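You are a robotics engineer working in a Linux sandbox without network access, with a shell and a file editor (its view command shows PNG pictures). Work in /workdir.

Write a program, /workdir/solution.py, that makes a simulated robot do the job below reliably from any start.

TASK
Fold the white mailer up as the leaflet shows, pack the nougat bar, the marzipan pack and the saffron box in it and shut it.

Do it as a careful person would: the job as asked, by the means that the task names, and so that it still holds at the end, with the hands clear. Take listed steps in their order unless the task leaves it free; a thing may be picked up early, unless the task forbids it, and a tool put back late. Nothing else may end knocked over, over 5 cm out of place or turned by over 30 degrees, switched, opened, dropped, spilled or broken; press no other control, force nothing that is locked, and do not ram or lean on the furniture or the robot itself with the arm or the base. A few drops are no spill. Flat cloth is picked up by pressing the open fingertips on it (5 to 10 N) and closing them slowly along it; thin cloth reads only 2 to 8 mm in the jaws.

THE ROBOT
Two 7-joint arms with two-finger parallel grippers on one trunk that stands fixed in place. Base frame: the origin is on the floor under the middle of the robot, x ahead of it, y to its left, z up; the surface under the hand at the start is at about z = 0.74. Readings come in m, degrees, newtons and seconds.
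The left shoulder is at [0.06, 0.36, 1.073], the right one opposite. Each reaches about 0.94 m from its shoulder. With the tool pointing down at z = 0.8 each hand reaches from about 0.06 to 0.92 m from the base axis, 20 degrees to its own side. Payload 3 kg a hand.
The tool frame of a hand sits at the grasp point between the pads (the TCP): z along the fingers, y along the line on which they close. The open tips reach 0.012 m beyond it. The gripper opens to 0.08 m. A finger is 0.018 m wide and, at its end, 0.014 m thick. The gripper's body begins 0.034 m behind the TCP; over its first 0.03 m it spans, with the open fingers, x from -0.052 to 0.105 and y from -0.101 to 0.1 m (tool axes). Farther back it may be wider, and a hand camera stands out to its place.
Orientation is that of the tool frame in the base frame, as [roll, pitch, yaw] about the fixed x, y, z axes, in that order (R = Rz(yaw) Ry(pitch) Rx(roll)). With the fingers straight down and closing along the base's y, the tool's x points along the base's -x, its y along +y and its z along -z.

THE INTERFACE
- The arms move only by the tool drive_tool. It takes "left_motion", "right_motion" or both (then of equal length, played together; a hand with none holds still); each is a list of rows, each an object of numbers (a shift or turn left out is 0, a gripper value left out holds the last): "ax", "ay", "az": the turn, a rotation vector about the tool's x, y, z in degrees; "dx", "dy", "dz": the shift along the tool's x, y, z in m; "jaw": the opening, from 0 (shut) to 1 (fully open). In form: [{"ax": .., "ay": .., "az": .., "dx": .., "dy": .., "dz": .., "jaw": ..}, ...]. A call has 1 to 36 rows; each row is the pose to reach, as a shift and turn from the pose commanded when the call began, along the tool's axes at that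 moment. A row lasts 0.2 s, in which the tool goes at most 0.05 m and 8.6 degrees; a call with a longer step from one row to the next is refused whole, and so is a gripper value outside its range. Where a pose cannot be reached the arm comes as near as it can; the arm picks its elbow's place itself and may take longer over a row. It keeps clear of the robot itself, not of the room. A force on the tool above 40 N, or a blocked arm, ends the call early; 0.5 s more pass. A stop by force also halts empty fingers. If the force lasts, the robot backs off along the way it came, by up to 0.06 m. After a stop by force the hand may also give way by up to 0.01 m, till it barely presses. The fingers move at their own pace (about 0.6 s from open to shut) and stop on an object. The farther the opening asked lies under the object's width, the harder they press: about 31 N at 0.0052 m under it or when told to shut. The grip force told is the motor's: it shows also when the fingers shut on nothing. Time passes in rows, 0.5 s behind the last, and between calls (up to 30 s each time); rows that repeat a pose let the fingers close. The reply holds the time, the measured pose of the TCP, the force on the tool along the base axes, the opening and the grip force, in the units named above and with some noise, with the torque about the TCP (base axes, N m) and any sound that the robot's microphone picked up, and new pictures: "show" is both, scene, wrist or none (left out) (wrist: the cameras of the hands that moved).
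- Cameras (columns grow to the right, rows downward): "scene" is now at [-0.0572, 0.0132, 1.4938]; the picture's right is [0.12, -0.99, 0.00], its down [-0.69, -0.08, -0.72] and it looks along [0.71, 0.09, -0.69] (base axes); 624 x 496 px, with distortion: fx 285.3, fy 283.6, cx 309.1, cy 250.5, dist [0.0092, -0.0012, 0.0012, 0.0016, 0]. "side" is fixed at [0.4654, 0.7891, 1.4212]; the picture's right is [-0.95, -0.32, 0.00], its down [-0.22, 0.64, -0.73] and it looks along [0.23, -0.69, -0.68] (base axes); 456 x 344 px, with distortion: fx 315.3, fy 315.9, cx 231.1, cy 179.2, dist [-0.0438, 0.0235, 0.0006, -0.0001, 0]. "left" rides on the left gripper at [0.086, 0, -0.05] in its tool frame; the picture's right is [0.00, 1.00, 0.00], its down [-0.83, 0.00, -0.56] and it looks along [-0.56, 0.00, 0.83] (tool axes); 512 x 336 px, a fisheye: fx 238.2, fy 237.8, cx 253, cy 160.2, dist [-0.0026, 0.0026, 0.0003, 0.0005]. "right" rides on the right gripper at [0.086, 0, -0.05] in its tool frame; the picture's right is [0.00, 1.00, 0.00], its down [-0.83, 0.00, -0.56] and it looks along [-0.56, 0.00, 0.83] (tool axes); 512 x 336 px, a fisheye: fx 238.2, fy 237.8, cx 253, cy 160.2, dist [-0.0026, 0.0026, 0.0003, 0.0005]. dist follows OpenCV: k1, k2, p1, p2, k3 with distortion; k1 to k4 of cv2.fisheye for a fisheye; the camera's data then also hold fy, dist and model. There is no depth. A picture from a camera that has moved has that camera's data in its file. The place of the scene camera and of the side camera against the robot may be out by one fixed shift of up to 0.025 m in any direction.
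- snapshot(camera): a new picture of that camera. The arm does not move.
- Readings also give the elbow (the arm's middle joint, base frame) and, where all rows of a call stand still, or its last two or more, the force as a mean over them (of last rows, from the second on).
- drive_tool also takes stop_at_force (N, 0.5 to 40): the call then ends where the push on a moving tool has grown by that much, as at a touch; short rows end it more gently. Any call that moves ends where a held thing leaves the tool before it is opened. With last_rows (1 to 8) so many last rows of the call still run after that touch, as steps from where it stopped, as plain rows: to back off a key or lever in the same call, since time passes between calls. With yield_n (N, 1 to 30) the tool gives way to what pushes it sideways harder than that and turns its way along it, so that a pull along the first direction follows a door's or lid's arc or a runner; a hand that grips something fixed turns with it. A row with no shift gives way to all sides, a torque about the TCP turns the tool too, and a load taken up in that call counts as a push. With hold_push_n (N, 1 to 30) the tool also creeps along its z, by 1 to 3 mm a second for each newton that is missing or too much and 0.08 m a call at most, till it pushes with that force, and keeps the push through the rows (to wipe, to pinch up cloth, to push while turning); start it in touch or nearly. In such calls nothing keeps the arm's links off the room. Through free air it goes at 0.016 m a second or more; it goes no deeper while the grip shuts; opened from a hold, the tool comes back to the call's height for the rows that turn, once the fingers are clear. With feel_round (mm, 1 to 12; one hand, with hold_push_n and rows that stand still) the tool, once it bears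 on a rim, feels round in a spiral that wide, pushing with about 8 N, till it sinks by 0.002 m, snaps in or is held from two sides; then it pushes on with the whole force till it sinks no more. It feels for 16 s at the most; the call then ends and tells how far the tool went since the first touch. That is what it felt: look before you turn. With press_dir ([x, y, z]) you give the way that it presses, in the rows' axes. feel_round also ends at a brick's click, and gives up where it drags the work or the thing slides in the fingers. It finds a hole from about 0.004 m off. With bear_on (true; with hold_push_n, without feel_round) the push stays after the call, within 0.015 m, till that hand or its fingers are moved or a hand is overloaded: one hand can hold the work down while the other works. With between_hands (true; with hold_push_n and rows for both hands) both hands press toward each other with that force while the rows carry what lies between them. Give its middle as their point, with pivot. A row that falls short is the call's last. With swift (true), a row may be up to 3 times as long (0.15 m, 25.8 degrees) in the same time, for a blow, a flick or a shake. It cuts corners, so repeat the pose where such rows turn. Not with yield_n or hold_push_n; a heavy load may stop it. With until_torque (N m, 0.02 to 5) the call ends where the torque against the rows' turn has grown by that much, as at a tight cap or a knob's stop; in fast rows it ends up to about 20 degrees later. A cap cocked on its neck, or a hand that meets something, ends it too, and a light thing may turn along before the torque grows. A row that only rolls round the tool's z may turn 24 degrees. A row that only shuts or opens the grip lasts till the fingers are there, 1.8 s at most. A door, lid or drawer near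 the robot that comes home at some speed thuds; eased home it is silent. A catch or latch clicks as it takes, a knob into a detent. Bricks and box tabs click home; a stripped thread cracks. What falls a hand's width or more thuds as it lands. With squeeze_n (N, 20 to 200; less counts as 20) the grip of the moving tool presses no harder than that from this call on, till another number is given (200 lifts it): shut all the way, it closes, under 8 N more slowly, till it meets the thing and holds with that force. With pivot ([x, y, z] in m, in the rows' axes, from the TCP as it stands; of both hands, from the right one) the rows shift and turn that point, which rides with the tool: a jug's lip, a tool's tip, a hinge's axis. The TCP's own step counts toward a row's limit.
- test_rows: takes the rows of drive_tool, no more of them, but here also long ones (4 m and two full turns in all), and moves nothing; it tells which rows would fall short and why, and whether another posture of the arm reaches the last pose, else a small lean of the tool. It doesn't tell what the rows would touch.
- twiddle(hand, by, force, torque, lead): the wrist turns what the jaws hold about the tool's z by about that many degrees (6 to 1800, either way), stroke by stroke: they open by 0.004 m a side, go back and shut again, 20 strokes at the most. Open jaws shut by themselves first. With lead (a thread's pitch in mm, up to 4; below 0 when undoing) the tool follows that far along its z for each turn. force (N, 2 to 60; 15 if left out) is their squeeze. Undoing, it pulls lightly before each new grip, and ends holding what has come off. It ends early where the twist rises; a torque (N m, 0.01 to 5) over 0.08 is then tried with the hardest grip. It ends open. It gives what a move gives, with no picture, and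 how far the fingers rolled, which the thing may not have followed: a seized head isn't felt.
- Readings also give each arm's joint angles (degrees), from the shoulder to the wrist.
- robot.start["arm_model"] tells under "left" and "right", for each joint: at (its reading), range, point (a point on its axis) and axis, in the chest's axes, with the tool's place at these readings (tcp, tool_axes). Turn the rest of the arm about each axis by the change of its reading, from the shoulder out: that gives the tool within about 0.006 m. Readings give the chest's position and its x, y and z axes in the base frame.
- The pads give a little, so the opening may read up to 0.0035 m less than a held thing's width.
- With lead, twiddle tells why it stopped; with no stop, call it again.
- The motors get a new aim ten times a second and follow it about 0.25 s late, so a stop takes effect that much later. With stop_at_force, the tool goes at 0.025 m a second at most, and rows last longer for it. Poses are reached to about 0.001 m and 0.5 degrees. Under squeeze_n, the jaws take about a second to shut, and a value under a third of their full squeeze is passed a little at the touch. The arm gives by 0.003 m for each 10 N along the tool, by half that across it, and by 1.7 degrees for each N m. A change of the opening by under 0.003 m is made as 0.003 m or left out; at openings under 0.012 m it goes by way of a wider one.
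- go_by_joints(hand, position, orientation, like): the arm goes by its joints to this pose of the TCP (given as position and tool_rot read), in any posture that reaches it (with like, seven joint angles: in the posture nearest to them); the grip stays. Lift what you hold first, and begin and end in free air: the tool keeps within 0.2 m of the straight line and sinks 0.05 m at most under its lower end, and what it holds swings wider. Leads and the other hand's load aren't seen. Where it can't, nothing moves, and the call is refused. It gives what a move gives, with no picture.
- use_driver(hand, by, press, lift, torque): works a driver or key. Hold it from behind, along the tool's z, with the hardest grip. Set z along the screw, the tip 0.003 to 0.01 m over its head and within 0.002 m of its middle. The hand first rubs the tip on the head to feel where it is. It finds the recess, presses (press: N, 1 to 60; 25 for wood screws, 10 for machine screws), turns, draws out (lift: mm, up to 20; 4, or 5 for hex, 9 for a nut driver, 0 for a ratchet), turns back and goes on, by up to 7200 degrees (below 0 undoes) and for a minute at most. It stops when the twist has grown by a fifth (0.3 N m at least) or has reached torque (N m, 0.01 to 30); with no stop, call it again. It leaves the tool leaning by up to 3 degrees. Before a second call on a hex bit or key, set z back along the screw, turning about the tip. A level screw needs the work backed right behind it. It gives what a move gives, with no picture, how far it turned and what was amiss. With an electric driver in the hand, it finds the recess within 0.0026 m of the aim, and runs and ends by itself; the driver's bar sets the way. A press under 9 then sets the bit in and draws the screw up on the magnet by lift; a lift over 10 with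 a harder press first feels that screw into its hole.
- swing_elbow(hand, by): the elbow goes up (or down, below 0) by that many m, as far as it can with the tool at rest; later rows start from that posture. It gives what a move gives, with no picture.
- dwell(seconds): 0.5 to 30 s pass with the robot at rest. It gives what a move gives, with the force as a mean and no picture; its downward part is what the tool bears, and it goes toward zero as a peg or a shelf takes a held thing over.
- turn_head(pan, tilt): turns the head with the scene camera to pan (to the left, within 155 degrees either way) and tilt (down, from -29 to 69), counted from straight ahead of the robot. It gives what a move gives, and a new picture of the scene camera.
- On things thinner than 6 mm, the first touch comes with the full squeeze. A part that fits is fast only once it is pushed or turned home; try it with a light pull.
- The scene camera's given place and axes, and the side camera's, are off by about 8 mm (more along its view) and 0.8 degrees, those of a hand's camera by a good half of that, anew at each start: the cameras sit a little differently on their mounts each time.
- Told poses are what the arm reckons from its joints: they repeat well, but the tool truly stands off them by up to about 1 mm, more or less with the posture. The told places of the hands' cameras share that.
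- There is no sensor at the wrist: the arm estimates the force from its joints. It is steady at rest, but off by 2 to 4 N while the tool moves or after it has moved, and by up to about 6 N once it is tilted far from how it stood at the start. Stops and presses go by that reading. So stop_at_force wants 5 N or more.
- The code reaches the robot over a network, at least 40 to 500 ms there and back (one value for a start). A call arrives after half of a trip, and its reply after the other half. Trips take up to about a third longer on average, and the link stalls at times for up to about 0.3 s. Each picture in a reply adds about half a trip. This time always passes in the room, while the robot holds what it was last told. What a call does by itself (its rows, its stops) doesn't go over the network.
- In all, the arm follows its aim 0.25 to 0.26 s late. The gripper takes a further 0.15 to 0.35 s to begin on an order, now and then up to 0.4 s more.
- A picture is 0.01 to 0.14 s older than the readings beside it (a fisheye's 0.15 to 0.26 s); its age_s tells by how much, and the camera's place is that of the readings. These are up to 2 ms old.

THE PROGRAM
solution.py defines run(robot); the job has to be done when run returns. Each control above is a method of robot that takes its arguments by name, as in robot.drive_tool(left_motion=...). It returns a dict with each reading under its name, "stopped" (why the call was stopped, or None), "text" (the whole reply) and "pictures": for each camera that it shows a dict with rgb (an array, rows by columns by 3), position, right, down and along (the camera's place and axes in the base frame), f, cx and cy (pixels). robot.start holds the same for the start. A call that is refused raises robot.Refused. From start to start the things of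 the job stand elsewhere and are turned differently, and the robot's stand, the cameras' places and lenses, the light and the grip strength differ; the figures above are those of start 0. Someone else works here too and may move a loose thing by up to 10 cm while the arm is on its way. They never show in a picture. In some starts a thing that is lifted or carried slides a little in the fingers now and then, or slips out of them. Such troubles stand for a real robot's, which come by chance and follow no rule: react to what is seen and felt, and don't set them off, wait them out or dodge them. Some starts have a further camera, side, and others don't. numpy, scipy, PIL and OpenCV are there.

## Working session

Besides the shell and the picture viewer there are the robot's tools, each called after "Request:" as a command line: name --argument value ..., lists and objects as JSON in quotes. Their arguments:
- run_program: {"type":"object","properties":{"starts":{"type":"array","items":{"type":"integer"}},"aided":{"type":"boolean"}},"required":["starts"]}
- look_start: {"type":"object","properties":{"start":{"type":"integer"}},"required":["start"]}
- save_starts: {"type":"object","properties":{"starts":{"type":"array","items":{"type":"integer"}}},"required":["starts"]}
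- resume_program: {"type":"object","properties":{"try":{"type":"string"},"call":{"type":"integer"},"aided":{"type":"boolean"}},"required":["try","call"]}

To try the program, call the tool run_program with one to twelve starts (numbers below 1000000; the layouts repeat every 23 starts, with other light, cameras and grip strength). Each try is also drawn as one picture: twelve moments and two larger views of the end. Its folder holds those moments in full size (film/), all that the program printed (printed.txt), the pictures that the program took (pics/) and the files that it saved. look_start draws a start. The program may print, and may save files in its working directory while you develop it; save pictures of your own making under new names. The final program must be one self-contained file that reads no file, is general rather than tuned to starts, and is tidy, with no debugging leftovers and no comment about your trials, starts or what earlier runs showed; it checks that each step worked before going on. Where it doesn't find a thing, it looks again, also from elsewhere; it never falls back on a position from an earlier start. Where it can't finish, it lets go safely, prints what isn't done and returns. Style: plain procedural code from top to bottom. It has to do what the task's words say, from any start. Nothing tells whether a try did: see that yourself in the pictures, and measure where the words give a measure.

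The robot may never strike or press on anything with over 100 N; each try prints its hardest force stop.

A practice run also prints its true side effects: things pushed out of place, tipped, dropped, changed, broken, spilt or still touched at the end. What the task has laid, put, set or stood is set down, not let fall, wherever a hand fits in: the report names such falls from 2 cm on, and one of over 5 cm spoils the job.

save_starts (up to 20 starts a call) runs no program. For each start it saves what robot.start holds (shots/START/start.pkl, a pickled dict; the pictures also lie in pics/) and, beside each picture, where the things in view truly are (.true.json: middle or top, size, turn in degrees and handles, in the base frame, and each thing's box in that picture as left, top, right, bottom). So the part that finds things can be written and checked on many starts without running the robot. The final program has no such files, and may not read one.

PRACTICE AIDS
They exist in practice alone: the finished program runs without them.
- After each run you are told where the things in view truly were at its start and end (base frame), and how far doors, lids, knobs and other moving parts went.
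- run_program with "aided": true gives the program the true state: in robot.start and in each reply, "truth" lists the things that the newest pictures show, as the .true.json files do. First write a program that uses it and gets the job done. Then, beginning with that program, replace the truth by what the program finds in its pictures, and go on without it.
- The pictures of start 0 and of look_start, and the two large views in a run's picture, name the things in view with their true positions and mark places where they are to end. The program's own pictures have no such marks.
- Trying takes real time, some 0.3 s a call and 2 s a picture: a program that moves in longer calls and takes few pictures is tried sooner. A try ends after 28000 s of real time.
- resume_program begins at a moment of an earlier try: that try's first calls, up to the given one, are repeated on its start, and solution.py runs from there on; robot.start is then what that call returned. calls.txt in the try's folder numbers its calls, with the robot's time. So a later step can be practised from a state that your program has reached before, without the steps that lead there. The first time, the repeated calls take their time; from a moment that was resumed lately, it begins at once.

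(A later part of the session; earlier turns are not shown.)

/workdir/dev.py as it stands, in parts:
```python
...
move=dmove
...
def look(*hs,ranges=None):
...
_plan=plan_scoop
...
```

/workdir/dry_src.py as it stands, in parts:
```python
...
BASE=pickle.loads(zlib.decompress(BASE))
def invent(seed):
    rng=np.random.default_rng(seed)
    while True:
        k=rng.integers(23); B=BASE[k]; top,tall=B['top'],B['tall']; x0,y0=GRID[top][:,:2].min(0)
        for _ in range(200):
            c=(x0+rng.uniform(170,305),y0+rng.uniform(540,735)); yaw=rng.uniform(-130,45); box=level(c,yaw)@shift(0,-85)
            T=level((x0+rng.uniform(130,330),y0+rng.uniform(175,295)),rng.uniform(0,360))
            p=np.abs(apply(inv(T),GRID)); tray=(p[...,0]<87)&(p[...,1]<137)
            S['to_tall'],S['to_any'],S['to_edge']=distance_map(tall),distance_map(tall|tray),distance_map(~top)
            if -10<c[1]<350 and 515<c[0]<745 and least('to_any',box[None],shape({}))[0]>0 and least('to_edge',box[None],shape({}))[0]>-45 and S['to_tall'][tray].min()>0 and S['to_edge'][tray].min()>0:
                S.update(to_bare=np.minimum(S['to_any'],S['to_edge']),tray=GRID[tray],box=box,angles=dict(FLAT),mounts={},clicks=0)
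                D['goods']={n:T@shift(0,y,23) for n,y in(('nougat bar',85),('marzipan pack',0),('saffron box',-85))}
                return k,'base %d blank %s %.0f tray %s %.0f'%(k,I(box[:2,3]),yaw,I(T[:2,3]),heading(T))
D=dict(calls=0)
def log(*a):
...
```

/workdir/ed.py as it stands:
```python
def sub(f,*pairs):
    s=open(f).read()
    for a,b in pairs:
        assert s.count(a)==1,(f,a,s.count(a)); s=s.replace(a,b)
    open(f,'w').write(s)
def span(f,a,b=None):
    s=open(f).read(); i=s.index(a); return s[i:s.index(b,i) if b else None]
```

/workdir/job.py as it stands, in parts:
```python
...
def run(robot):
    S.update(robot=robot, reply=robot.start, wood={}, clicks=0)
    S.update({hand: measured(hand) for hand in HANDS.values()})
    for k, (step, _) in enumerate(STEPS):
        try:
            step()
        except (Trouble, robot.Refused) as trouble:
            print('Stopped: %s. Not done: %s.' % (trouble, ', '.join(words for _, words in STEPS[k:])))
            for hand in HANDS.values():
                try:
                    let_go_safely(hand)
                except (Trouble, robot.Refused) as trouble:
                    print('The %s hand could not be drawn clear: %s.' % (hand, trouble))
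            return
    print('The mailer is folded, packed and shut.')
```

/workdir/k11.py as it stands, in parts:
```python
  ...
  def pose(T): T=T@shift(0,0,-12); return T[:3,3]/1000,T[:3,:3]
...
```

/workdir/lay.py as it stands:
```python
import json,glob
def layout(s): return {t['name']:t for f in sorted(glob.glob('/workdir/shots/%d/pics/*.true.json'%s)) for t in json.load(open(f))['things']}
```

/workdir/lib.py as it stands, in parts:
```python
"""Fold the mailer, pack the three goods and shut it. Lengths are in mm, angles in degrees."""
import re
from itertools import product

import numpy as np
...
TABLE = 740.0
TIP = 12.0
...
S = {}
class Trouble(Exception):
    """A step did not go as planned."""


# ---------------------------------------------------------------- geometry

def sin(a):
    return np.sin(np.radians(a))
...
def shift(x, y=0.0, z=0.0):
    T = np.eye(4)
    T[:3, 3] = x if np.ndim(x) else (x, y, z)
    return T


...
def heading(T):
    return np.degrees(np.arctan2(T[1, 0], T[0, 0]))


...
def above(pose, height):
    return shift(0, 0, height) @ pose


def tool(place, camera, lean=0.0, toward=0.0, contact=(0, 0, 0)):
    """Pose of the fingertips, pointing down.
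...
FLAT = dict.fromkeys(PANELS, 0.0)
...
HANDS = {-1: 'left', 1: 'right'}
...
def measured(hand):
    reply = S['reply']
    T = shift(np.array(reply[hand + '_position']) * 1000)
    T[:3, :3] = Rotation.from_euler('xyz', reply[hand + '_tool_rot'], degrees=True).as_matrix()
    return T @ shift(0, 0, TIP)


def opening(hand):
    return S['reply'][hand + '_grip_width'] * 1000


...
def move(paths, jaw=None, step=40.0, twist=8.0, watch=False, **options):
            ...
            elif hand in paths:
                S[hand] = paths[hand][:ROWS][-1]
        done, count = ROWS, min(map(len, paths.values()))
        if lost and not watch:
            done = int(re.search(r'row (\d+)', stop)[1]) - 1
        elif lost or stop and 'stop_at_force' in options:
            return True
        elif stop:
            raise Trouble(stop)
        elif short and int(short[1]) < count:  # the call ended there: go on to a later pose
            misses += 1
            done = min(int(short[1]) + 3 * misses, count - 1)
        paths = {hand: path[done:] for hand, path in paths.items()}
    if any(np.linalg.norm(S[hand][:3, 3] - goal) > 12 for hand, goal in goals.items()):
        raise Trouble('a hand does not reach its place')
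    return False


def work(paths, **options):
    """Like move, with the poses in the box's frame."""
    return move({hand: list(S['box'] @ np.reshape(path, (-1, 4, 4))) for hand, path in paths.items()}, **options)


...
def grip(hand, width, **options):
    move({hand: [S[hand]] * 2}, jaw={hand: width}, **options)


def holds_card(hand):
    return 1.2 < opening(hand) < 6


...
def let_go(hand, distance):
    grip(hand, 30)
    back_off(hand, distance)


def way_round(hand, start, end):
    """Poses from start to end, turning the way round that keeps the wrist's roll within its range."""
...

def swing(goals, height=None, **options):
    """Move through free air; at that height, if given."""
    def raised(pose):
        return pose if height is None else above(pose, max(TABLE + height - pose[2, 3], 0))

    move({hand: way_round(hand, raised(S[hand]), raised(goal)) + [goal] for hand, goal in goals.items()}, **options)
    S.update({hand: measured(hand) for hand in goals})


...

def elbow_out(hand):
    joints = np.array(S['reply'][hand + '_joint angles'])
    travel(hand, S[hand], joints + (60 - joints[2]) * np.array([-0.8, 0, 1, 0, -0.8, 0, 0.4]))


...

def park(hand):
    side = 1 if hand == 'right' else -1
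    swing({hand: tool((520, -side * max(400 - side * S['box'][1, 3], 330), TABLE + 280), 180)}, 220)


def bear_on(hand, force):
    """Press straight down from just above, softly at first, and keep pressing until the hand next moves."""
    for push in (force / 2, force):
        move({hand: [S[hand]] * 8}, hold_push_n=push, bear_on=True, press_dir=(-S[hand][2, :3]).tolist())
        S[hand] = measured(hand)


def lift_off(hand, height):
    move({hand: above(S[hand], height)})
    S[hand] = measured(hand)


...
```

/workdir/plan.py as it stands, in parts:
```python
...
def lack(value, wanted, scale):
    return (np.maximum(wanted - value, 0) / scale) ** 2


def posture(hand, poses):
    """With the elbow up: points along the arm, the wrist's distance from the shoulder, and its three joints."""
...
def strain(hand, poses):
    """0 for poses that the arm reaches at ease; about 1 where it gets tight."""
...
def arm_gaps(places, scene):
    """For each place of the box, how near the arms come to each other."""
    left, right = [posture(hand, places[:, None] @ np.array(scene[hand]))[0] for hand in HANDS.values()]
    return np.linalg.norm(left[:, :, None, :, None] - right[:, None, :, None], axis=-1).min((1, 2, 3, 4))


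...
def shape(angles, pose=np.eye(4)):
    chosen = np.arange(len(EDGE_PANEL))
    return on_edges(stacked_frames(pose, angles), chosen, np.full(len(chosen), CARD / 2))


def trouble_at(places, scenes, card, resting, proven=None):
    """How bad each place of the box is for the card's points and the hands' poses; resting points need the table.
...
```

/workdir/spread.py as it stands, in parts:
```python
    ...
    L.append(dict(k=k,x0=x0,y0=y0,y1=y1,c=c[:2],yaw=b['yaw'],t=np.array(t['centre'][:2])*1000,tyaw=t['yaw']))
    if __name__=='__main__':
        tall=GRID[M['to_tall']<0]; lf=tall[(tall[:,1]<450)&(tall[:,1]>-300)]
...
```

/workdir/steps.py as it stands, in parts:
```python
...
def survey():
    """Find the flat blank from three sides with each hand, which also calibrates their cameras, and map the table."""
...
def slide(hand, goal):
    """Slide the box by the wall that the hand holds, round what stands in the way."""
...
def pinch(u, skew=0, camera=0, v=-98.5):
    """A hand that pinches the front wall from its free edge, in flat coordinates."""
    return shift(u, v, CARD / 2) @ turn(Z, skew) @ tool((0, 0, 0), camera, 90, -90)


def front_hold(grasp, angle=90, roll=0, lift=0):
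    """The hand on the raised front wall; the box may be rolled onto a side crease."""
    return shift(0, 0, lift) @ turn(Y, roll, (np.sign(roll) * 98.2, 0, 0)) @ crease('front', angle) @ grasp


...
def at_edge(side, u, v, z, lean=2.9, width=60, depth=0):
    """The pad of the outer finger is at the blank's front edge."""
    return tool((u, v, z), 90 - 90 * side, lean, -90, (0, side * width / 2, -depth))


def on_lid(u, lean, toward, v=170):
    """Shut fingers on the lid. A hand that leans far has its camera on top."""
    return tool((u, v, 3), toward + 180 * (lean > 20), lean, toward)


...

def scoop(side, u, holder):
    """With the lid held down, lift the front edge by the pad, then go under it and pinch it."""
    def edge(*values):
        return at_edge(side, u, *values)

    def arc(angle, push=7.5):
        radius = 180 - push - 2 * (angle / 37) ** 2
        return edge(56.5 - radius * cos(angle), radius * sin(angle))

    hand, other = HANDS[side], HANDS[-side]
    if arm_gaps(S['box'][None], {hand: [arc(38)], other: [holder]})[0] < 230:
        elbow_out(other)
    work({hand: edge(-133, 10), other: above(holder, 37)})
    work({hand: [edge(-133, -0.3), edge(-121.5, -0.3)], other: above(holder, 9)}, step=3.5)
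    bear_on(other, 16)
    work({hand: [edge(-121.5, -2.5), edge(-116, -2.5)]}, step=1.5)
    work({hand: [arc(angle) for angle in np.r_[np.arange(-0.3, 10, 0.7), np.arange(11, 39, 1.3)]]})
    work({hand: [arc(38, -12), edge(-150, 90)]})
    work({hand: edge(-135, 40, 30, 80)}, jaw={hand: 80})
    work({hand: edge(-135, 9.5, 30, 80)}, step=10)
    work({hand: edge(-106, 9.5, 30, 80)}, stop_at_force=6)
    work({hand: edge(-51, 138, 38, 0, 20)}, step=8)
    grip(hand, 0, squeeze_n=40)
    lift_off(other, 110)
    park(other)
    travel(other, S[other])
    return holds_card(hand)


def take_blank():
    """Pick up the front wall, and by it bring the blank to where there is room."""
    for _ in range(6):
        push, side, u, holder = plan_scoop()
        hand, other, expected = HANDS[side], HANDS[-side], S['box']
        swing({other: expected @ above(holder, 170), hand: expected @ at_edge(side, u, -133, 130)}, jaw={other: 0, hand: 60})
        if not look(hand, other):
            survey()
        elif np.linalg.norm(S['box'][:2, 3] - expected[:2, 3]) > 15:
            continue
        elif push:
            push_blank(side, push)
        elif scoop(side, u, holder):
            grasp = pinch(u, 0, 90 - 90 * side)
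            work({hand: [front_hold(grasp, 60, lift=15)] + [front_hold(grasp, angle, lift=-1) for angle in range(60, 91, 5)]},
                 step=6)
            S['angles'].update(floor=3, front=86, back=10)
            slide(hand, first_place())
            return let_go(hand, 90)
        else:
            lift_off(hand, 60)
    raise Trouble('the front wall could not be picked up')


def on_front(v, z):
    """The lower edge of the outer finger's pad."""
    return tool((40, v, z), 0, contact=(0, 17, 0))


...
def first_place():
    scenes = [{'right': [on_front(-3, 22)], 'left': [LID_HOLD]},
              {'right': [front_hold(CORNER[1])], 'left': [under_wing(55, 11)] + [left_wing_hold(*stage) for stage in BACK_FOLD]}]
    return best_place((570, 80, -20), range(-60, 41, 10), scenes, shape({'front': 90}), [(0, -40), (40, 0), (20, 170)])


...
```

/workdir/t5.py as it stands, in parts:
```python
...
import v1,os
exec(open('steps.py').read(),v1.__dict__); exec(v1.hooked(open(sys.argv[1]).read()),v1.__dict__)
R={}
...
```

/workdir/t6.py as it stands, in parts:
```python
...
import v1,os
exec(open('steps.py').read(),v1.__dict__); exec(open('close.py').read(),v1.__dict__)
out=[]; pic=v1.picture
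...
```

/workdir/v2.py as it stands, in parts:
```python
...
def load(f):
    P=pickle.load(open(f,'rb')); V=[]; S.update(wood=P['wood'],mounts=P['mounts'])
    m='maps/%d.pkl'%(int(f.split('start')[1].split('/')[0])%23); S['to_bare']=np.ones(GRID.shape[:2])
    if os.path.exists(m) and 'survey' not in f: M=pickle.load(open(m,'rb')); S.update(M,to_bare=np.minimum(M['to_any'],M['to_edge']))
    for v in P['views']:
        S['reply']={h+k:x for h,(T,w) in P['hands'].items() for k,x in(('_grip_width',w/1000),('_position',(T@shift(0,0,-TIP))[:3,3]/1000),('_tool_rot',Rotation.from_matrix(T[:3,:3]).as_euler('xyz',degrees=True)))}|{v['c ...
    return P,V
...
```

```bash
cd /workdir && cat > t9.py <<'EOF'
# offline look at plan_scoop on real and made-up layouts
import sys,pickle,numpy as np,zlib
src=''.join(open('/workdir/'+f).read() for f in('lib.py','see.py','plan.py','steps.py','close.py','job.py'))
exec(src)
np.set_printoptions(precision=1,suppress=True,linewidth=200)
I=lambda v:np.round(v).astype(int)
BASE=[]
MAPS=[pickle.load(open('/workdir/maps/%d.pkl'%k,'rb')) for k in range(23)]
for M in MAPS: BASE.append(dict(top=M['to_edge']>0,tall=M['to_tall']<0))
D={}
d=open('/workdir/dry_src.py').read(); exec(d[d.index('def invent'):d.index('D=dict(calls')])
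def setup(s):
    if s<23: S.update(MAPS[s]); S['angles']=dict(FLAT); return 'real %2d %s %4.0f'%(s,I(S['box'][:2,3]),heading(S['box']))
    invent(s); return 'seed %d %s %4.0f'%(s,I(S['box'][:2,3]),heading(S['box']))
def options():
    pushes = np.arange(0, 121, 30)
    places = np.array([S['box'] @ shift(0, push) for push in pushes])
    to_push = (pushes > 0) * (1 + trouble_at(places, [], shape({}), [(0, 0)])) + pushes / 100
    out = []
    for side, u, lean, toward in product(HANDS, (-70, -40, 40, 70), (18, 35), (0, 25, 50, 90)):
        holder = on_lid(np.clip(u, -40, 40), lean, 90 + side * toward)
        holding = {HANDS[-side]: [holder]}
        scooping = {HANDS[side]: [at_edge(side, u, -150, 0), at_edge(side, u, -135, 9.5, 30, 80), at_edge(side, u, -78, 104),
                                  at_edge(side, u, -51, 138, 38, 0, 20), front_hold(pinch(u, 0, 90 - 90 * side), 55)]}
        gaps = arm_gaps(places, holding | scooping)
        t=trouble_at(places, [holding, scooping], np.zeros((1, 3)), [(u, -135), (u, 170)])
        costs = (t + lack(gaps, 190, 50) + lack(gaps, 110, 4) + to_push)
        i=costs.argmin(); P=places[i]
        out.append((costs.min() + (side < 0) + (abs(u) + lean) / 300, pushes[i], side, u, lean,toward,gaps[i],strain(HANDS[-side],P@holder),strain(HANDS[side],P@np.array(scooping[HANDS[side]])).max(),
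                    posture(HANDS[-side],P@holder)[1],posture(HANDS[side],P@np.array(scooping[HANDS[side]]))[1].max()))
    return sorted(out)
if __name__=='__main__':
    for s in eval(sys.argv[1]):
        w=setup(s); o=options(); f=lambda o:'c%6.1f p%3d s%2d u%3d l%d t%2d gap%4.0f sh%5.1f ss%5.1f %3.0f %3.0f'%o
        print(w,f(o[0]),'|',f([x for x in o if x[2]!=o[0][2]][0]))
EOF
python3 t9.py "list(range(23))+[5606,5607,5610,7906,7909,1014,3314,7910,5611,7901,7904,7903,1011,5609,3301,5600,3302]"
```

```text
real  0 [637 217]   -9 c   0.4 p  0 s 1 u-40 l18 t 0 gap 247 sh  0.0 ss  0.2 512 656 | c4342.1 p  0 s-1 u-70 l18 t90 gap  53 sh4131.3 ss  0.0 892 519
real  1 [532 142]  -85 c   0.9 p  0 s 1 u 70 l35 t90 gap 169 sh  0.0 ss  0.4 594 510 | c   4.6 p  0 s-1 u 40 l35 t90 gap 168 sh  0.1 ss  3.1 682 405
real  2 [589 194]  -89 c   0.8 p  0 s 1 u 70 l35 t90 gap 156 sh  0.0 ss  0.0 640 587 | c 174.2 p  0 s-1 u 70 l35 t90 gap 166 sh170.3 ss  2.3 739 440
real  3 [572 284] -124 c   8.1 p  0 s-1 u 40 l18 t90 gap 235 sh  0.1 ss  6.7 682 374 | c  26.7 p  0 s 1 u 70 l18 t 0 gap  91 sh  0.0 ss  0.2 653 686
real  4 [636 172]  -25 c   1.1 p  0 s 1 u 70 l18 t 0 gap 261 sh  0.0 ss  0.8 636 673 | c3563.2 p  0 s-1 u-70 l18 t90 gap  50 sh3329.4 ss  0.2 872 489
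real  5 [532  56]  -58 c   4.5 p  0 s 1 u-70 l18 t 0 gap 189 sh  0.0 ss  3.8 592 513 | c  39.1 p  0 s-1 u-70 l18 t90 gap 119 sh 33.4 ss  2.0 717 407
real  6 [555 248]  -98 c   1.8 p  0 s 1 u 70 l35 t90 gap 129 sh  0.0 ss  0.0 615 606 | c  22.1 p  0 s-1 u 70 l35 t90 gap 185 sh 12.1 ss  8.6 710 403
real  7 [662 187]  -13 c   0.5 p  0 s 1 u-40 l18 t 0 gap 250 sh  0.0 ss  0.3 548 654 | c4288.6 p  0 s-1 u-70 l18 t90 gap  59 sh4120.4 ss  0.0 892 540
real  8 [541 176]   -0 c   1.4 p  0 s 1 u-40 l18 t 0 gap 236 sh  0.0 ss  1.2 397 562 | c1504.2 p  0 s-1 u-70 l18 t90 gap  17 sh950.7 ss  0.2 792 499
real  9 [607 164]   40 c   1.9 p  0 s 1 u-40 l35 t90 gap 261 sh  0.3 ss  1.4 374 659 | c   3.3 p  0 s-1 u-40 l18 t 0 gap 158 sh  1.5 ss  0.1 693 683
real 10 [677 221]  -47 c   8.0 p  0 s 1 u-70 l35 t50 gap 203 sh  0.0 ss  7.7 653 704 | c6325.0 p  0 s-1 u-70 l18 t90 gap  94 sh6303.1 ss  0.9 937 454
real 11 [581 -38]   39 c   2.6 p  0 s 1 u 70 l35 t90 gap 263 sh  0.0 ss  2.3 450 659 | c   3.6 p120 s-1 u 40 l35 t 0 gap 175 sh  0.0 ss  0.1 664 681
real 12 [617 204]   -2 c   0.7 p  0 s 1 u-70 l18 t 0 gap 241 sh  0.0 ss  0.4 468 614 | c3358.8 p  0 s-1 u-70 l18 t90 gap  28 sh2926.7 ss  0.0 861 534
real 13 [682 226]   11 c   0.4 p  0 s 1 u-70 l18 t 0 gap 253 sh  0.0 ss  0.1 484 676 | c4229.1 p  0 s-1 u-40 l18 t 0 gap  98 sh4216.0 ss  0.0 894 640
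real 14 [575 240]   25 c   0.8 p  0 s 1 u-40 l35 t 0 gap 286 sh  0.0 ss  0.5 374 643 | c1239.3 p  0 s-1 u-40 l18 t 0 gap 150 sh1237.5 ss  0.0 805 583
real 15 [531 215]  -63 c   1.5 p  0 s 1 u-40 l35 t25 gap 197 sh  0.0 ss  1.2 620 620 | c 877.3 p  0 s-1 u 40 l35 t90 gap 145 sh872.6 ss  2.6 788 400
real 16 [499  45] -124 c   3.0 p  0 s 1 u 70 l35 t90 gap 117 sh  0.0 ss  0.5 648 464 | c  12.4 p  0 s-1 u 70 l18 t 0 gap 215 sh  0.0 ss 11.1 584 438
real 17 [502 310]  -67 c   0.7 p  0 s 1 u-40 l35 t25 gap 172 sh  0.0 ss  0.3 619 691 | c1414.0 p  0 s-1 u 70 l35 t90 gap 146 sh1405.8 ss  6.0 812 359
real 18 [581 267]  -57 c   2.0 p  0 s 1 u-40 l35 t50 gap 190 sh  0.0 ss  1.8 613 685 | c3444.1 p  0 s-1 u 40 l35 t90 gap 132 sh3439.8 ss  1.7 875 429
real 19 [617  34]    9 c   0.9 p  0 s 1 u 70 l18 t 0 gap 285 sh  0.0 ss  0.6 507 636 | c 121.2 p 30 s-1 u-40 l18 t 0 gap  96 sh102.8 ss  0.0 730 672
real 20 [597 124]  -61 c   3.3 p  0 s 1 u-70 l35 t25 gap 193 sh  0.0 ss  2.9 673 598 | c1111.0 p  0 s-1 u 40 l18 t90 gap  84 sh1062.1 ss  0.2 797 499
real 21 [521 240]  -86 c   0.9 p  0 s 1 u 70 l35 t90 gap 154 sh  0.0 ss  0.0 574 577 | c  42.3 p  0 s-1 u 70 l35 t90 gap 169 sh 34.8 ss  6.0 717 371
real 22 [562 257]  -79 c   0.9 p  0 s 1 u 70 l35 t90 gap 159 sh  0.0 ss  0.2 599 618 | c 815.8 p  0 s-1 u 70 l35 t90 gap 157 sh810.5 ss  3.3 785 406
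seed 5606 [532 297] -118 c   3.8 p  0 s 1 u 40 l35 t 0 gap 127 sh  0.3 ss  1.7 689 692 | c  16.1 p 30 s-1 u 40 l18 t90 gap 207 sh  0.3 ss 12.7 690 375
seed 5607 [475 298] -117 c   7.9 p  0 s 1 u 40 l35 t 0 gap 155 sh  0.0 ss  6.9 637 672 | c  15.9 p  0 s-1 u 40 l18 t90 gap 231 sh  0.0 ss 14.7 642 385
seed 5610 [565 252] -110 c   9.1 p  0 s 1 u 70 l35 t90 gap 101 sh  0.0 ss  0.0 634 620 | c  17.5 p  0 s-1 u 40 l35 t90 gap 209 sh  0.1 ss 16.1 678 406
seed 7906 [491 281] -116 c   4.5 p  0 s 1 u 70 l35 t 0 gap 139 sh  0.0 ss  3.1 659 631 | c  16.2 p 30 s-1 u-70 l35 t90 gap 232 sh  2.9 ss 10.6 698 361
seed 7909 [527 262] -118 c   3.5 p  0 s 1 u 40 l35 t 0 gap 117 sh  0.6 ss  0.6 696 658 | c  10.9 p  0 s-1 u-70 l35 t90 gap 266 sh  2.9 ss  6.6 696 370
seed 1014 [728 244]   44 c 383.3 p120 s 1 u-70 l35 t 0 gap 286 sh  0.1 ss380.7 395 758 | c1529.7 p 30 s-1 u-70 l18 t 0 gap 157 sh1456.5 ss 70.1 814 725
seed 3314 [701 187]   41 c   4.1 p120 s 1 u-70 l35 t 0 gap 284 sh  0.3 ss  1.3 378 701 | c 536.1 p 30 s-1 u-70 l18 t 0 gap 157 sh500.3 ss 32.8 767 717
seed 7910 [733 176]   42 c  56.2 p120 s 1 u-70 l35 t 0 gap 286 sh  0.3 ss 53.3 398 721 | c 727.5 p 60 s-1 u-70 l18 t 0 gap 153 sh652.0 ss 72.1 776 725
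seed 5611 [592  66] -110 c   2.3 p  0 s 1 u 70 l35 t90 gap 142 sh  0.9 ss  0.1 701 504 | c   6.3 p  0 s-1 u 70 l18 t50 gap 181 sh  0.0 ss  5.0 673 497
seed 7901 [623 136]  -47 c  12.9 p 90 s 1 u 70 l18 t90 gap 206 sh  0.0 ss  9.7 665 697 | c2267.9 p  0 s-1 u-70 l18 t90 gap  90 sh2237.1 ss  1.0 841 441
seed 7904 [566 304] -118 c  14.0 p  0 s-1 u 40 l35 t90 gap 202 sh  1.6 ss 11.1 681 374 | c  22.0 p  0 s 1 u 40 l18 t 0 gap  99 sh  0.0 ss 10.8 650 709
seed 7903 [625 165]  -96 c   1.2 p  0 s 1 u 70 l35 t90 gap 150 sh  0.2 ss  0.0 686 592 | c 113.0 p  0 s-1 u 70 l35 t90 gap 174 sh108.3 ss  3.2 731 476
seed 1011 [539 213] -116 c   3.4 p  0 s 1 u 70 l35 t50 gap 109 sh  0.3 ss  0.0 691 589 | c   9.2 p  0 s-1 u-70 l35 t90 gap 246 sh  1.0 ss  6.8 684 395
seed 5609 [529 252] -113 c   3.0 p  0 s 1 u 70 l35 t90 gap 109 sh  0.0 ss  0.0 603 609 | c  14.9 p  0 s-1 u-70 l35 t90 gap 236 sh  5.6 ss  7.9 705 375
seed 3301 [528 291] -106 c   3.6 p  0 s 1 u 40 l35 t50 gap 108 sh  0.0 ss  0.2 662 657 | c  27.8 p 30 s-1 u 40 l35 t90 gap 207 sh  1.5 ss 22.9 702 393
seed 5600 [475 217] -105 c   1.3 p  0 s 1 u 70 l35 t90 gap 142 sh  0.0 ss  0.0 556 538 | c  28.1 p  0 s-1 u 70 l18 t50 gap 184 sh  0.0 ss 26.8 665 336
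seed 3302 [729 248]    7 c  68.6 p  0 s 1 u-70 l18 t 0 gap 257 sh  0.0 ss 68.3 544 724 | c7181.8 p  0 s-1 u-40 l18 t 0 gap  89 sh7148.2 ss  0.0 952 655
```

```bash
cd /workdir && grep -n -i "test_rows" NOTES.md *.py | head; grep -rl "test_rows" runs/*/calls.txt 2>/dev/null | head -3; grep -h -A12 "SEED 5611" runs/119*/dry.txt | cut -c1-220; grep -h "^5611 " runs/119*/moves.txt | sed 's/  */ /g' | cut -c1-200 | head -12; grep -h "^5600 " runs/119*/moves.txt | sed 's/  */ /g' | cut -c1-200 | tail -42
```

```text
t.py:6:        r=robot.test_rows(right_motion=[row(S['right'],T,40) for T in P])
runs/084_start2/calls.txt
SEED 5611 base 20 blank [592  66] -110 tray [ 727 -281] 78
   plan 0 1 70 [-57   0  82]
   6 swing:268/take_blank:878 left hand : row 22 (row 22: the arm is stretched; short by 0.009 m and 5.0 degrees) of 32
   7 swing:268/take_blank:878 left hand : row 1 (row 1: the arm is stretched; short by 0.008 m and 4.0 degrees) of 11
   8 swing:268/take_blank:878 left hand : row 1 (row 1: the arm is stretched; short by 0.007 m and 4.0 degrees) of 11
   9 swing:268/take_blank:878 left hand : row 2 (row 2: the arm is stretched; short by 0.014 m and 8.0 degrees) of 9
   TROUBLE take_blank a hand does not reach its place
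   1 reset:1701/run:1721 left hand : row 2 (row 2: the arm is stretched; short by 0.015 m and 0.0 degrees) of 2
SEED 5612 base 14 blank [508 236] -45 tray [ 490 -172] -8
   plan 0 1 -70 [ 0 31 95]
   182 swing:268/tuck_wings:1527 left hand : row 6 (row 6: joint 5, 6 at its end ; short by 0.01 m and 7.0 degrees) of 12
   183 swing:268/tuck_wings:1527 left hand : row 1 (row 1: joint 5, 6 at its end ; short by 0.01 m and 7.0 degrees) of 6
   184 swing:268/tuck_wings:1527 left hand : row 1 (row 1: joint 5, 6 at its end ; short by 0.016 m and 6.0 degrees) of 4
5611 1 reset:1701/run:1721 [-14 64 58 47 -20 107 58] [ 58 28 2 89 -11 62 -5] 
5611 2 reset:1701/run:1721 [-14 64 58 47 -20 107 58] [ 2 -28 4 156 3 52 4] 
5611 3 swing:268/survey:725 [ 3 -18 -3 138 -1 60 1] [ 10 -6 20 126 3 61 29] 
5611 4 swing:268/survey:725 [ 10 -1 -19 120 17 62 -98] [ 8 2 11 118 16 54 -70] 
5611 5 swing:268/survey:725 [ 12 7 -11 109 2 64 -164] [ 10 19 18 93 -6 68 -136] 
5611 6 swing:268/take_blank:878 [ 24 65 -12 26 16 112 14] [ 23 14 15 118 -6 46 -56] 
5611 7 swing:268/take_blank:878 [ 23 64 -10 28 17 111 17] [ 24 14 15 119 -7 46 -52] 
5611 8 swing:268/take_blank:878 [ 23 65 -10 26 18 112 21] [ 24 14 15 120 -7 45 -49] 
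5611 9 swing:268/take_blank:878 [ 22 65 -8 27 21 110 29] [ 26 14 15 121 -8 43 -42] 
5600 144 pick:1324/pack:1399 [ 35 -13 -41 132 -10 58 -50] [-44 11 52 156 -9 24 45] 
5600 145 swing:268/lay_in:1355 [ 35 -13 -41 132 -10 58 -50] [ 0 39 51 109 -29 54 65] 
5600 146 lay_in:1365/pack:1399 [ 35 -13 -41 132 -10 58 -50] [ 7 41 46 104 -32 62 68] 
5600 147 lay_in:1366/pack:1399 [ 35 -13 -41 132 -10 58 -50] [ 11 47 41 103 -36 56 70] 
5600 148 lay_in:1368/pack:1399 [ 35 -13 -41 132 -10 58 -50] [ 11 48 41 102 -35 57 69] 
5600 149 grip:234/lay_in:1369 [ 35 -13 -41 132 -10 58 -50] [ 11 48 41 102 -35 57 69] 
5600 150 lay_in:1370/pack:1399 [ 35 -13 -41 132 -10 58 -50] [ 4 29 52 112 -29 52 72] 
5600 151 swing:268/search_good:1282 [ 35 -13 -41 132 -10 58 -50] [-18 -29 43 152 25 53 6] 
5600 152 swing:268/pick:1305 [ 35 -13 -41 132 -10 58 -50] [-26 19 51 133 -24 38 71] 
5600 153 swing:268/pick:1318 [ 35 -13 -41 132 -10 58 -50] [-15 27 40 134 -36 30 82] 
5600 154 pick:1319/pack:1399 [ 35 -13 -41 132 -10 58 -50] [-13 31 37 132 -41 28 85] 
5600 155 grip:234/pick:1322 [ 35 -13 -41 132 -10 58 -50] [-13 31 37 133 -42 28 86] 
5600 156 pick:1324/pack:1399 [ 35 -13 -41 132 -10 58 -50] [-16 27 41 134 -36 30 82] 
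5600 157 swing:268/carry_round_lid:1344 [ 35 -13 -41 132 -10 58 -50] [-23 18 51 135 -24 36 74] 
5600 158 swing:268/carry_round_lid:1344 [ 35 -13 -41 132 -10 58 -50] [-25 16 54 138 -24 35 75] 
5600 159 swing:268/lay_in:1355 [ 35 -13 -41 132 -10 58 -50] [ -2 49 60 104 -51 58 -11] 
5600 160 lay_in:1365/pack:1399 [ 35 -13 -41 132 -10 58 -50] [ 0 43 56 110 -60 51 -1] 
5600 161 lay_in:1366/pack:1399 [ 35 -13 -41 132 -10 58 -50] [ 5 50 50 108 -67 48 3] 
5600 162 lay_in:1368/pack:1399 [ 35 -13 -41 132 -10 58 -50] [ 5 50 50 107 -67 48 2] 
5600 163 grip:234/lay_in:1369 [ 35 -13 -41 132 -10 58 -50] [ 5 50 50 107 -67 48 2] 
5600 164 lay_in:1370/pack:1399 [ 35 -13 -41 132 -10 58 -50] [ 2 31 55 112 -31 54 73] 
5600 165 swing:268/pinch_wings:1458 [ 21 32 -38 100 58 105 -104] [-48 82 86 105 -25 59 -37] 
5600 166 pinch_wings:1466/fold_wings:1476 [ 26 33 -34 113 63 93 -112] [-42 83 75 111 -26 45 -41] 
5600 167 grip_both:1447/pinch_wings:1467 [ 26 34 -34 112 63 93 -112] [-42 83 75 111 -26 45 -41] 
5600 168 fold_wings:1478/run:1725 [-56 38 56 123 25 58 -96] [-44 73 72 124 -42 24 -21] 
5600 169 fold_wings:1478/run:1725 [-59 33 59 130 31 50 -93] [-33 46 61 131 -40 3 6] 
5600 170 fold_wings:1478/run:1725 [ -74 44 68 138 -138 -2 77] [ 19 23 17 142 -10 -29 3] 
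5600 171 grip_both:1447/let_go_both:1451 [ -74 44 68 138 -138 -2 77] [ 19 23 17 142 -9 -29 2] 
5600 172 let_go_both:1452/fold_wings:1482 [ -90 34 78 144 -135 -12 77] [ 10 10 22 152 -20 -26 12] 
5600 173 crush_flap:1503/run:1725 [-105 28 90 145 -138 -20 82] [ -2 0 27 147 -56 -19 47] 
5600 174 crush_flap:1506/run:1725 [-104 28 90 145 -138 -20 82] [ -3 50 70 85 -47 78 -21] 
5600 175 crush_flap:1507/run:1725 [-104 28 90 145 -138 -20 82] [ -3 54 66 91 -52 70 -18] 
5600 176 crush_flap:1514/run:1725 [-104 28 90 145 -138 -20 82] [ -5 54 66 95 -54 68 -15] 
5600 177 crush_flap:1514/run:1725 [-104 28 90 145 -138 -20 82] [ -4 54 66 94 -54 68 -16] 
5600 178 crush_flap:1514/run:1725 [-104 28 90 145 -138 -20 82] [ -4 55 66 93 -54 68 -16] 
5600 179 crush_flap:1514/run:1725 [-104 28 90 145 -138 -20 82] [ -5 54 66 96 -53 67 -14] 
5600 180 crush_flap:1515/run:1725 [-104 28 90 145 -138 -20 82] [ -7 49 72 93 -48 74 -17] 
5600 181 crush_flap:1516/run:1725 [-104 28 90 145 -138 -20 82] [ -8 11 42 153 -11 -26 3] 
5600 182 swing:268/tuck_wings:1527 [ -82 40 75 127 -163 -33 94] [-56 47 76 140 -77 3 20] 
5600 183 swing:268/tuck_wings:1527 [ -82 40 75 127 -163 -33 94] [-60 61 80 140 -68 14 0] 
5600 184 swing:268/tuck_wings:1527 [ -81 40 74 127 -163 -33 94] [-60 68 80 138 -65 19 -11] 
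5600 185 swing:268/tuck_wings:1527 [ -80 40 74 127 -164 -32 93] [-60 72 79 137 -63 23 -18] 
```

```bash
cd /workdir && cat ed.py && grep -n "plan_scoop" dev.py hooks.py; cat hooks.py | head -40; cat mk; sed -n 80,140p dev.py | cut -c1-260
```

```text
def sub(f,*pairs):
    s=open(f).read()
    for a,b in pairs:
        assert s.count(a)==1,(f,a,s.count(a)); s=s.replace(a,b)
    open(f,'w').write(s)
def span(f,a,b=None):
    s=open(f).read(); i=s.index(a); return s[i:s.index(b,i) if b else None]
dev.py:95:_plan=plan_scoop
dev.py:96:def plan_scoop(): r=_plan(); log('plan',*r[:3],-r[3][:3,2]); return r
def hooked(s):
    s=s.replace("    if score < 0.4:\n","    S['score'] = score\n    if score < 0.4:\n")
    return s.replace("    return fits.sum() / max(len(fits), 60)\n","""    panels = EDGE_PANEL[np.concatenate([step[0] for step in steps])]
    S['shown'] = {name: (fits[panels == k].sum(), (panels == k).sum()) for k, name in enumerate(PANELS)}
    S['doubt'] = np.sqrt(np.diag(inv(stiffness)))
    return fits.sum() / max(len(fits), 60)
""")
#!/usr/bin/env python3
# mk "play args" [RUN step]
import sys,glob,pickle,ast,zlib
a=sys.argv[1:]; s=''.join(open('/workdir/'+f).read() for f in('lib.py','see.py','plan.py','steps.py','close.py','job.py','dev.py'))
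from hooks import hooked
s=hooked(s); args=a[0] if a else ''
if len(a)>2:
    f=glob.glob('/workdir/runs/%s*/mark_%s.pkl'%(a[1],a[2]))[0]; b=open(f,'rb').read()
    s+='\nSAVED=%r\n'%zlib.compress(b); print(f.split('/')[3],'call',pickle.loads(b)['D']['calls']); args='%r,'%a[2]+args
s+='def run(robot): play(robot,%s)\n'%args if args else 'def run(robot): play(robot)\n'
ast.parse(s); open('/workdir/solution.py','w').write(s)
    fit=sum(a for a,b in S['shown'].values()),sum(b for a,b in S['shown'].values())
    log(who,'ok' if ok else 'FAIL','%d/%d'%fit,'was',I(P[:2,3]),'%.0f'%heading(P),'err',E[:2,3],'%.1f'%heading(E),('tilt %s est %.0f'%(I(rotvec(inv(flat(T))@T)[:2]),S['angles']['floor']) if T[2,2]<0.9998 or abs(S['angles']['floor'])>1.5 else ''),'' if D['tok']
        ' '.join('%s=%.0f%s'%(ab(n),A[n],'(%+.0f)'%(S['angles'][n]-A[n]) if abs(S['angles'][n]-A[n])>2.5 else '') for n in CREASES if n in D['seen'] and (abs(S['angles'][n]-A[n])>2.5 or n in (ranges or{}) or (n in('front','lid') and abs(A[n])>2))),'t%.1f'%t if
    if D['help'] and D['tok'] and (not ok or np.linalg.norm(E[:2,3])>4 or abs(heading(E))>2.5 or any(abs(S['angles'][n]-A[n])>8 for n in ranges or{} if n in D['seen'])):
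        log('   HELPED'); S['box']=L; S['angles']=dict(S['angles'])|{'floor':rock*(rock>1.5)}|{n:A[n] for n in D['seen'] if n!='floor' and (angles[n] or n in (ranges or{}))}; return True
    return ok
_find=find_good
def find_good(view,name,near,reach):
    T=_find(view,name,near,reach)
    if D['fresh']:
        truth(); t=D['things'].get(name); D['views']=D['views'][-1:]; dump(name[:4],name=name,near=near,reach=reach)
        if t: G=level(np.array(t['centre'])*1000,t['yaw']); log('good',name,'%.2f'%S['score'],I(np.array(t['centre'])*1000),None if T is None else ((inv(G)@T)[:2,3],round((heading(T)-t['yaw']+90)%180-90)))
    return T
_slide=slide
def slide(hand,goal): log('slide',I(goal[:2,3]),round(heading(goal))); _slide(hand,goal)
_plan=plan_scoop
def plan_scoop(): r=_plan(); log('plan',*r[:3],-r[3][:3,2]); return r
_map=map_table
def map_table(views):
    _map(views)
    if D['fresh']:
        T,A=truth(); dump('survey',box=S['box']); E=inv(flat(T))@S['box']; log('survey',I(T[:2,3]),round(heading(T)),'err',E[:2,3],'%.1f'%heading(E),*[np.r_[M[:3,3],rotvec(M)] for M in S['mounts'].values()])
_tf,_tw,_aw=tuck_flap,tuck_wings,astride_wing
def fault(n):
    if n=='flap' and D.get('off'): return
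    if D.get('faults',[0])[:1]==[n]: D['faults'].pop(0); log('FAULT',n); return True
def tuck_flap(side,held): return False if fault('flap') else _tf(side,held)
def tuck_wings(): D['off']=-13 if fault('wings') else 0; return _tw()
def astride_wing(*a): return shift(D.get('off',0))@_aw(*a)
def setup(robot):
    S.update(robot=robot, reply=robot.start, wood={}, clicks=0)
    S.update({hand: measured(hand) for hand in HANDS.values()})
def mark(name): pickle.dump(dict(S={k:v for k,v in S.items() if k not in('robot','reply')},D={k:v for k,v in D.items() if k in('calls','things','tangles','tfloor','n')}),open('mark_%s.pkl'%name,'wb'))
def play(robot,first=None,last=None,**options):
    D.update(options); ST=[f for f,_ in STEPS]; names=[f.__name__ for f in ST]
    if first:
        import zlib; M=pickle.loads(zlib.decompress(SAVED)); S['clicks']=0; S.update(M['S']); D.update(M['D']); S.update(robot=Counter(robot),reply=robot.start)
    else: setup(Counter(robot))
    try:
        for f in ST[names.index(first) if first else 0:names.index(last)+1 if last else None]:
            if f is not ST[0]: mark(f.__name__)
            f()
        log('END')
    except (Trouble,robot.Refused) as e: log('TROUBLE in',f.__name__,str(e)[:300])
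    except Exception: log('BUG',traceback.format_exc()[-900:])
    if robot.start.get('truth'): st('end','scene left right')
```

```bash
cd /workdir && mkdir -p bak120 && cp lib.py see.py plan.py steps.py close.py job.py bak120/ && cat > e.py <<'EOF'
from ed import *
sub('lib.py',
('''    """A step did not go as planned."""
''','''    """A step did not go as planned."""


class Stuck(Trouble):
    """An arm is at the end of its reach, or in the other's way."""
'''),
("            raise Trouble(stop)\n","            raise (Stuck if 'other arm' in stop else Trouble)(stop)\n"),
("raise Trouble('a hand does not reach its place')","raise Stuck('a hand does not reach its place')"),
(span('lib.py','def swing(','def elbow_out'),'''ELBOW_UP = (0, 15, 0, 120, 0, 55, 0)


def by_joints(hand, goal, like=ELBOW_UP):
    """Go through free air by the joints, ending in a posture like the given one; False if there is no way."""
    tcp = goal @ shift(0, 0, -TIP)
    try:
        S['reply'] = S['robot'].go_by_joints(
            hand=hand, position=(tcp[:3, 3] / 1000).tolist(), like=list(map(float, like)),
            orientation=Rotation.from_matrix(tcp[:3, :3]).as_euler('xyz', degrees=True).tolist())
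    except S['robot'].Refused:
        return False
    S[hand] = measured(hand)
    return True


def parked(hand):
    side = 1 if hand == 'right' else -1
    return tool((520, -side * max(400 - side * S['box'][1, 3], 330), TABLE + 280), 180)


def swing(goals, height=0, **options):
    """Move through free air, at that height or higher. Arms that get stuck go round by their joints."""
    def raised(pose, least_height):
        return above(pose, max(TABLE + least_height - pose[2, 3], 0)) if least_height else pose

    try:
        move({hand: way_round(hand, raised(S[hand], height), raised(goal, height)) + [goal] for hand, goal in goals.items()},
             **options)
    except Stuck:
        if any(S[hand][2, 3] < TABLE + 90 for hand in goals):
            raise
        for hand in goals:
            by_joints(hand, parked(hand))
        if not all(by_joints(hand, raised(goal, 280)) for hand, goal in goals.items()):
            raise
        move(goals, **options)
    S.update({hand: measured(hand) for hand in goals})


def travel(hand, goal, like=ELBOW_UP):
    """Go through free air, changing the arm's posture on the way or else at its end."""
    if not by_joints(hand, goal, like):
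        swing({hand: goal}, goal[2, 3] - TABLE)
        by_joints(hand, goal, like)


'''),
(span('lib.py','def park(','def bear_on'),'''def park(hand):
    swing({hand: parked(hand)}, 220)


'''))
sub('steps.py',
(span('steps.py','def plan_scoop','def scoop'),'''def push_strain(side, places):
    return strain(HANDS[side], places @ at_edge(side, 17, -131, 0))


def plan_scoop(failed):
    """How far to push the blank back first, which hand takes its edge and where, and how the other leans on the lid."""
    pushes = np.arange(0, 181, 30)
    places = np.array([S['box'] @ shift(0, push) for push in pushes])
    pushing = np.minimum(push_strain(-1, places), push_strain(1, places)) + trouble_at(places, [], shape({}), [(0, 0)])
    options = []
    for side, u, lean, toward in product(HANDS, (-70, -40, 40, 70), (18, 35), (0, 25, 50, 90)):
        hand, other, holder = HANDS[side], HANDS[-side], on_lid(np.clip(u, -40, 40), lean, 90 + side * toward)
        way = [at_edge(side, u, -150, 0), at_edge(side, u, -135, 9.5, 30, 80), at_edge(side, u, -78, 104),
               at_edge(side, u, -51, 138, 38, 0, 20), front_hold(pinch(u, 0, 90 - 90 * side), 55)]
        gaps = arm_gaps(places, {hand: way, other: [holder]})
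        uncrossed = side * (posture(other, places @ holder)[0] - posture(hand, places @ way[0])[0])[:, 0, 1]
        costs = (trouble_at(places, [{other: [holder]}, {hand: way}], np.zeros((1, 3)), [(u, -135), (u, 170)])
                 + lack(gaps, 190, 50) + lack(gaps, 110, 4) + lack(uncrossed, -80, 30) + (pushes > 0) * (1 + pushing) + pushes / 100)
        distrust = sum(20 + 40 * np.allclose(holder[:3, 2], tried[:3, 2]) for tried_side, tried in failed if tried_side == side)
        options.append((costs.min() + distrust + (side < 0) + (abs(u) + lean) / 300, pushes[costs.argmin()], side, u, holder))
    return min(options, key=lambda option: option[0])[1:]


def blank_unmoved(*hands):
    """Look at the blank; False if it now lies elsewhere."""
    expected = S['box']
    if look(*hands):
        return np.linalg.norm(S['box'][:2, 3] - expected[:2, 3]) < 15
    survey()
    return False


def push_blank(distance):
    """Push the flat blank toward its lid, with the finger's pad beside the notch."""
    side = min(HANDS, key=lambda side: push_strain(side, np.array([S['box'], S['box'] @ shift(0, distance)])).sum())
    hand = HANDS[side]
    park(HANDS[-side])
    swing({hand: S['box'] @ at_edge(side, 17, -133, 130)}, jaw={hand: 60})
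    if blank_unmoved(hand):
        work({hand: [at_edge(side, 17, -131, 60), at_edge(side, 17, -131, 8)]})
        work({hand: at_edge(side, 17, -131, 1.3)}, step=4)
        work({hand: at_edge(side, 17, distance - 123.5, 1.3)}, step=6)
        work({hand: at_edge(side, 17, distance - 130, 1.3)}, step=4)
        work({hand: at_edge(side, 17, distance - 133, 130)})
        S['box'] = S['box'] @ shift(0, distance)
        park(hand)


'''),
('''    hand, other = HANDS[side], HANDS[-side]
    if arm_gaps(S['box'][None]''','''    hand, other = HANDS[side], HANDS[-side]
    swing({other: S['box'] @ above(holder, 170), hand: S['box'] @ edge(-133, 130)}, jaw={other: 0, hand: 60})
    if not blank_unmoved(hand, other):
        return False
    if arm_gaps(S['box'][None]'''),
('''    travel(other, S[other])
    return holds_card(hand)
''','''    travel(other, S[other])
    if not holds_card(hand):
        lift_off(hand, 60)
    return holds_card(hand)


def untangle():
    """Park both hands with their elbows up, whichever of them can go first."""
    for hand in 2 * list(HANDS.values()):
        with suppress(Stuck):
            grip(hand, max(opening(hand), 30))
            park(hand)
            travel(hand, S[hand])
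'''),
(span('steps.py','def take_blank','def on_front'),'''def take_blank():
    """Pick up the front wall, and by it bring the blank to where there is room."""
    failed = []
    for _ in range(8):
        push, side, u, holder = plan_scoop(failed)
        try:
            if push:
                push_blank(push)
            elif scoop(side, u, holder):
                break
        except Stuck:
            failed.append((side, holder))
            untangle()
    else:
        raise Trouble('the front wall could not be picked up')
    hand, grasp = HANDS[side], pinch(u, 0, 90 - 90 * side)
    work({hand: [front_hold(grasp, 60, lift=15)] + [front_hold(grasp, angle, lift=-1) for angle in range(60, 91, 5)]}, step=6)
    S['angles'].update(floor=3, front=86, back=10)
    slide(hand, first_place())
    let_go(hand, 90)


'''))
sub('lib.py',("import re\n","import re\nfrom contextlib import suppress\n"))
sub('job.py',("wood={}, clicks=0)","wood={}, clicks=0, box=np.eye(4))"),
("        except (Trouble, robot.Refused) as trouble:\n            print('Stopped","        except Exception as trouble:\n            print('Stopped"))
sub('dev.py',("def plan_scoop(): r=_plan();","def plan_scoop(f): r=_plan(f); r=(D.pop('push'),)+r[1:] if 'push' in D else r;"),("wood={}, clicks=0)","wood={}, clicks=0, box=np.eye(4))"))
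EOF
python3 e.py && ./fin && grep -n "'box' in S\|S.get('box'" *.py | grep -v solution | cut -c1-120; cat > t10.py <<'EOF'
from t9 import *
for s in eval(sys.argv[1]):
    w=setup(s); o=options()[0]; p=plan_scoop([]); side=o[2]; old=(o[1],o[2],o[3],I(-100*on_lid(0,o[4],90+side*o[5])[:3,2]).tolist()); new=(p[0],p[1],p[2],I(-100*p[3][:3,2]).tolist())
    q=plan_scoop([(p[1],p[3])])
    print(w,'same' if old==new else '%s -> %s'%(tuple(map(str,old)),tuple(map(str,new))),'| next',*q[:3],I(-100*q[3][:3,2]))
EOF
python3 t10.py "list(range(23))+[5606,5607,5610,7906,7909,1014,3314,7910,5611,7901,7904,7903,1011,5609,3301,5600,3302]"
```

```text
unused top []
1697 lines, longest 139
dev.py:54:                with open('moves.txt','a') as o: builtins.print(D['calls'],'/'.join(who[:2]),hands() if 'box' 
real  0 [637 217]   -9 same | next 0 1 -40 [-13  28  95]
real  1 [532 142]  -85 same | next 0 -1 40 [57  0 82]
real  2 [589 194]  -89 same | next 0 1 70 [-24  20  95]
real  3 [572 284] -124 same | next 0 1 70 [ 0 31 95]
real  4 [636 172]  -25 same | next 0 1 70 [-13  28  95]
real  5 [532  56]  -58 same | next 0 1 -70 [-13  28  95]
real  6 [555 248]  -98 same | next 0 -1 70 [57  0 82]
real  7 [662 187]  -13 same | next 0 1 -40 [-13  28  95]
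real  8 [541 176]   -0 same | next 0 1 -40 [ 0 57 82]
real  9 [607 164]   40 same | next 0 -1 -40 [ 0 31 95]
real 10 [677 221]  -47 same | next 0 1 -70 [-13  28  95]
real 11 [581 -38]   39 same | next 150 -1 70 [ 0 31 95]
real 12 [617 204]   -2 same | next 0 1 -70 [ 0 57 82]
real 13 [682 226]   11 same | next 0 1 -70 [ 0 57 82]
real 14 [575 240]   25 same | next 0 1 -40 [ 0 31 95]
real 15 [531 215]  -63 same | next 0 1 -40 [-44  37  82]
real 16 [499  45] -124 same | next 0 -1 70 [ 0 31 95]
real 17 [502 310]  -67 same | next 0 1 -40 [-44  37  82]
real 18 [581 267]  -57 same | next 0 1 -40 [-24  52  82]
real 19 [617  34]    9 same | next 0 1 70 [ 0 57 82]
real 20 [597 124]  -61 same | next 0 1 -70 [-13  28  95]
real 21 [521 240]  -86 same | next 0 1 70 [-44  37  82]
real 22 [562 257]  -79 same | next 0 1 70 [-24  20  95]
seed 5606 [532 297] -118 same | next 30 -1 40 [31  0 95]
seed 5607 [475 298] -117 same | next 0 -1 40 [31  0 95]
seed 5610 [565 252] -110 same | next 0 -1 40 [57  0 82]
seed 7906 [491 281] -116 same | next 30 -1 -70 [57  0 82]
seed 7909 [527 262] -118 same | next 0 -1 -70 [57  0 82]
seed 1014 [728 244]   44 ('120', '1', '-70', '[0, 57, 82]') -> ('180', '1', '-70', '[0, 57, 82]') | next 180 1 -70 [ 0 31 95]
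seed 3314 [701 187]   41 ('120', '1', '-70', '[0, 57, 82]') -> ('150', '1', '-70', '[0, 57, 82]') | next 150 1 -70 [ 0 31 95]
seed 7910 [733 176]   42 ('120', '1', '-70', '[0, 57, 82]') -> ('180', '1', '-70', '[0, 57, 82]') | next 180 1 -70 [ 0 31 95]
seed 5611 [592  66] -110 same | next 0 -1 70 [24 20 95]
seed 7901 [623 136]  -47 same | next 90 1 70 [-57   0  82]
seed 7904 [566 304] -118 same | next 0 1 40 [ 0 31 95]
seed 7903 [625 165]  -96 same | next 0 1 70 [-31   0  95]
seed 1011 [539 213] -116 same | next 0 -1 -70 [57  0 82]
seed 5609 [529 252] -113 same | next 0 -1 -70 [57  0 82]
seed 3301 [528 291] -106 same | next 0 1 40 [-24  52  82]
seed 5600 [475 217] -105 same | next 0 1 70 [-24  20  95]
seed 3302 [729 248]    7 same | next 0 1 -70 [-13  28  95]
```

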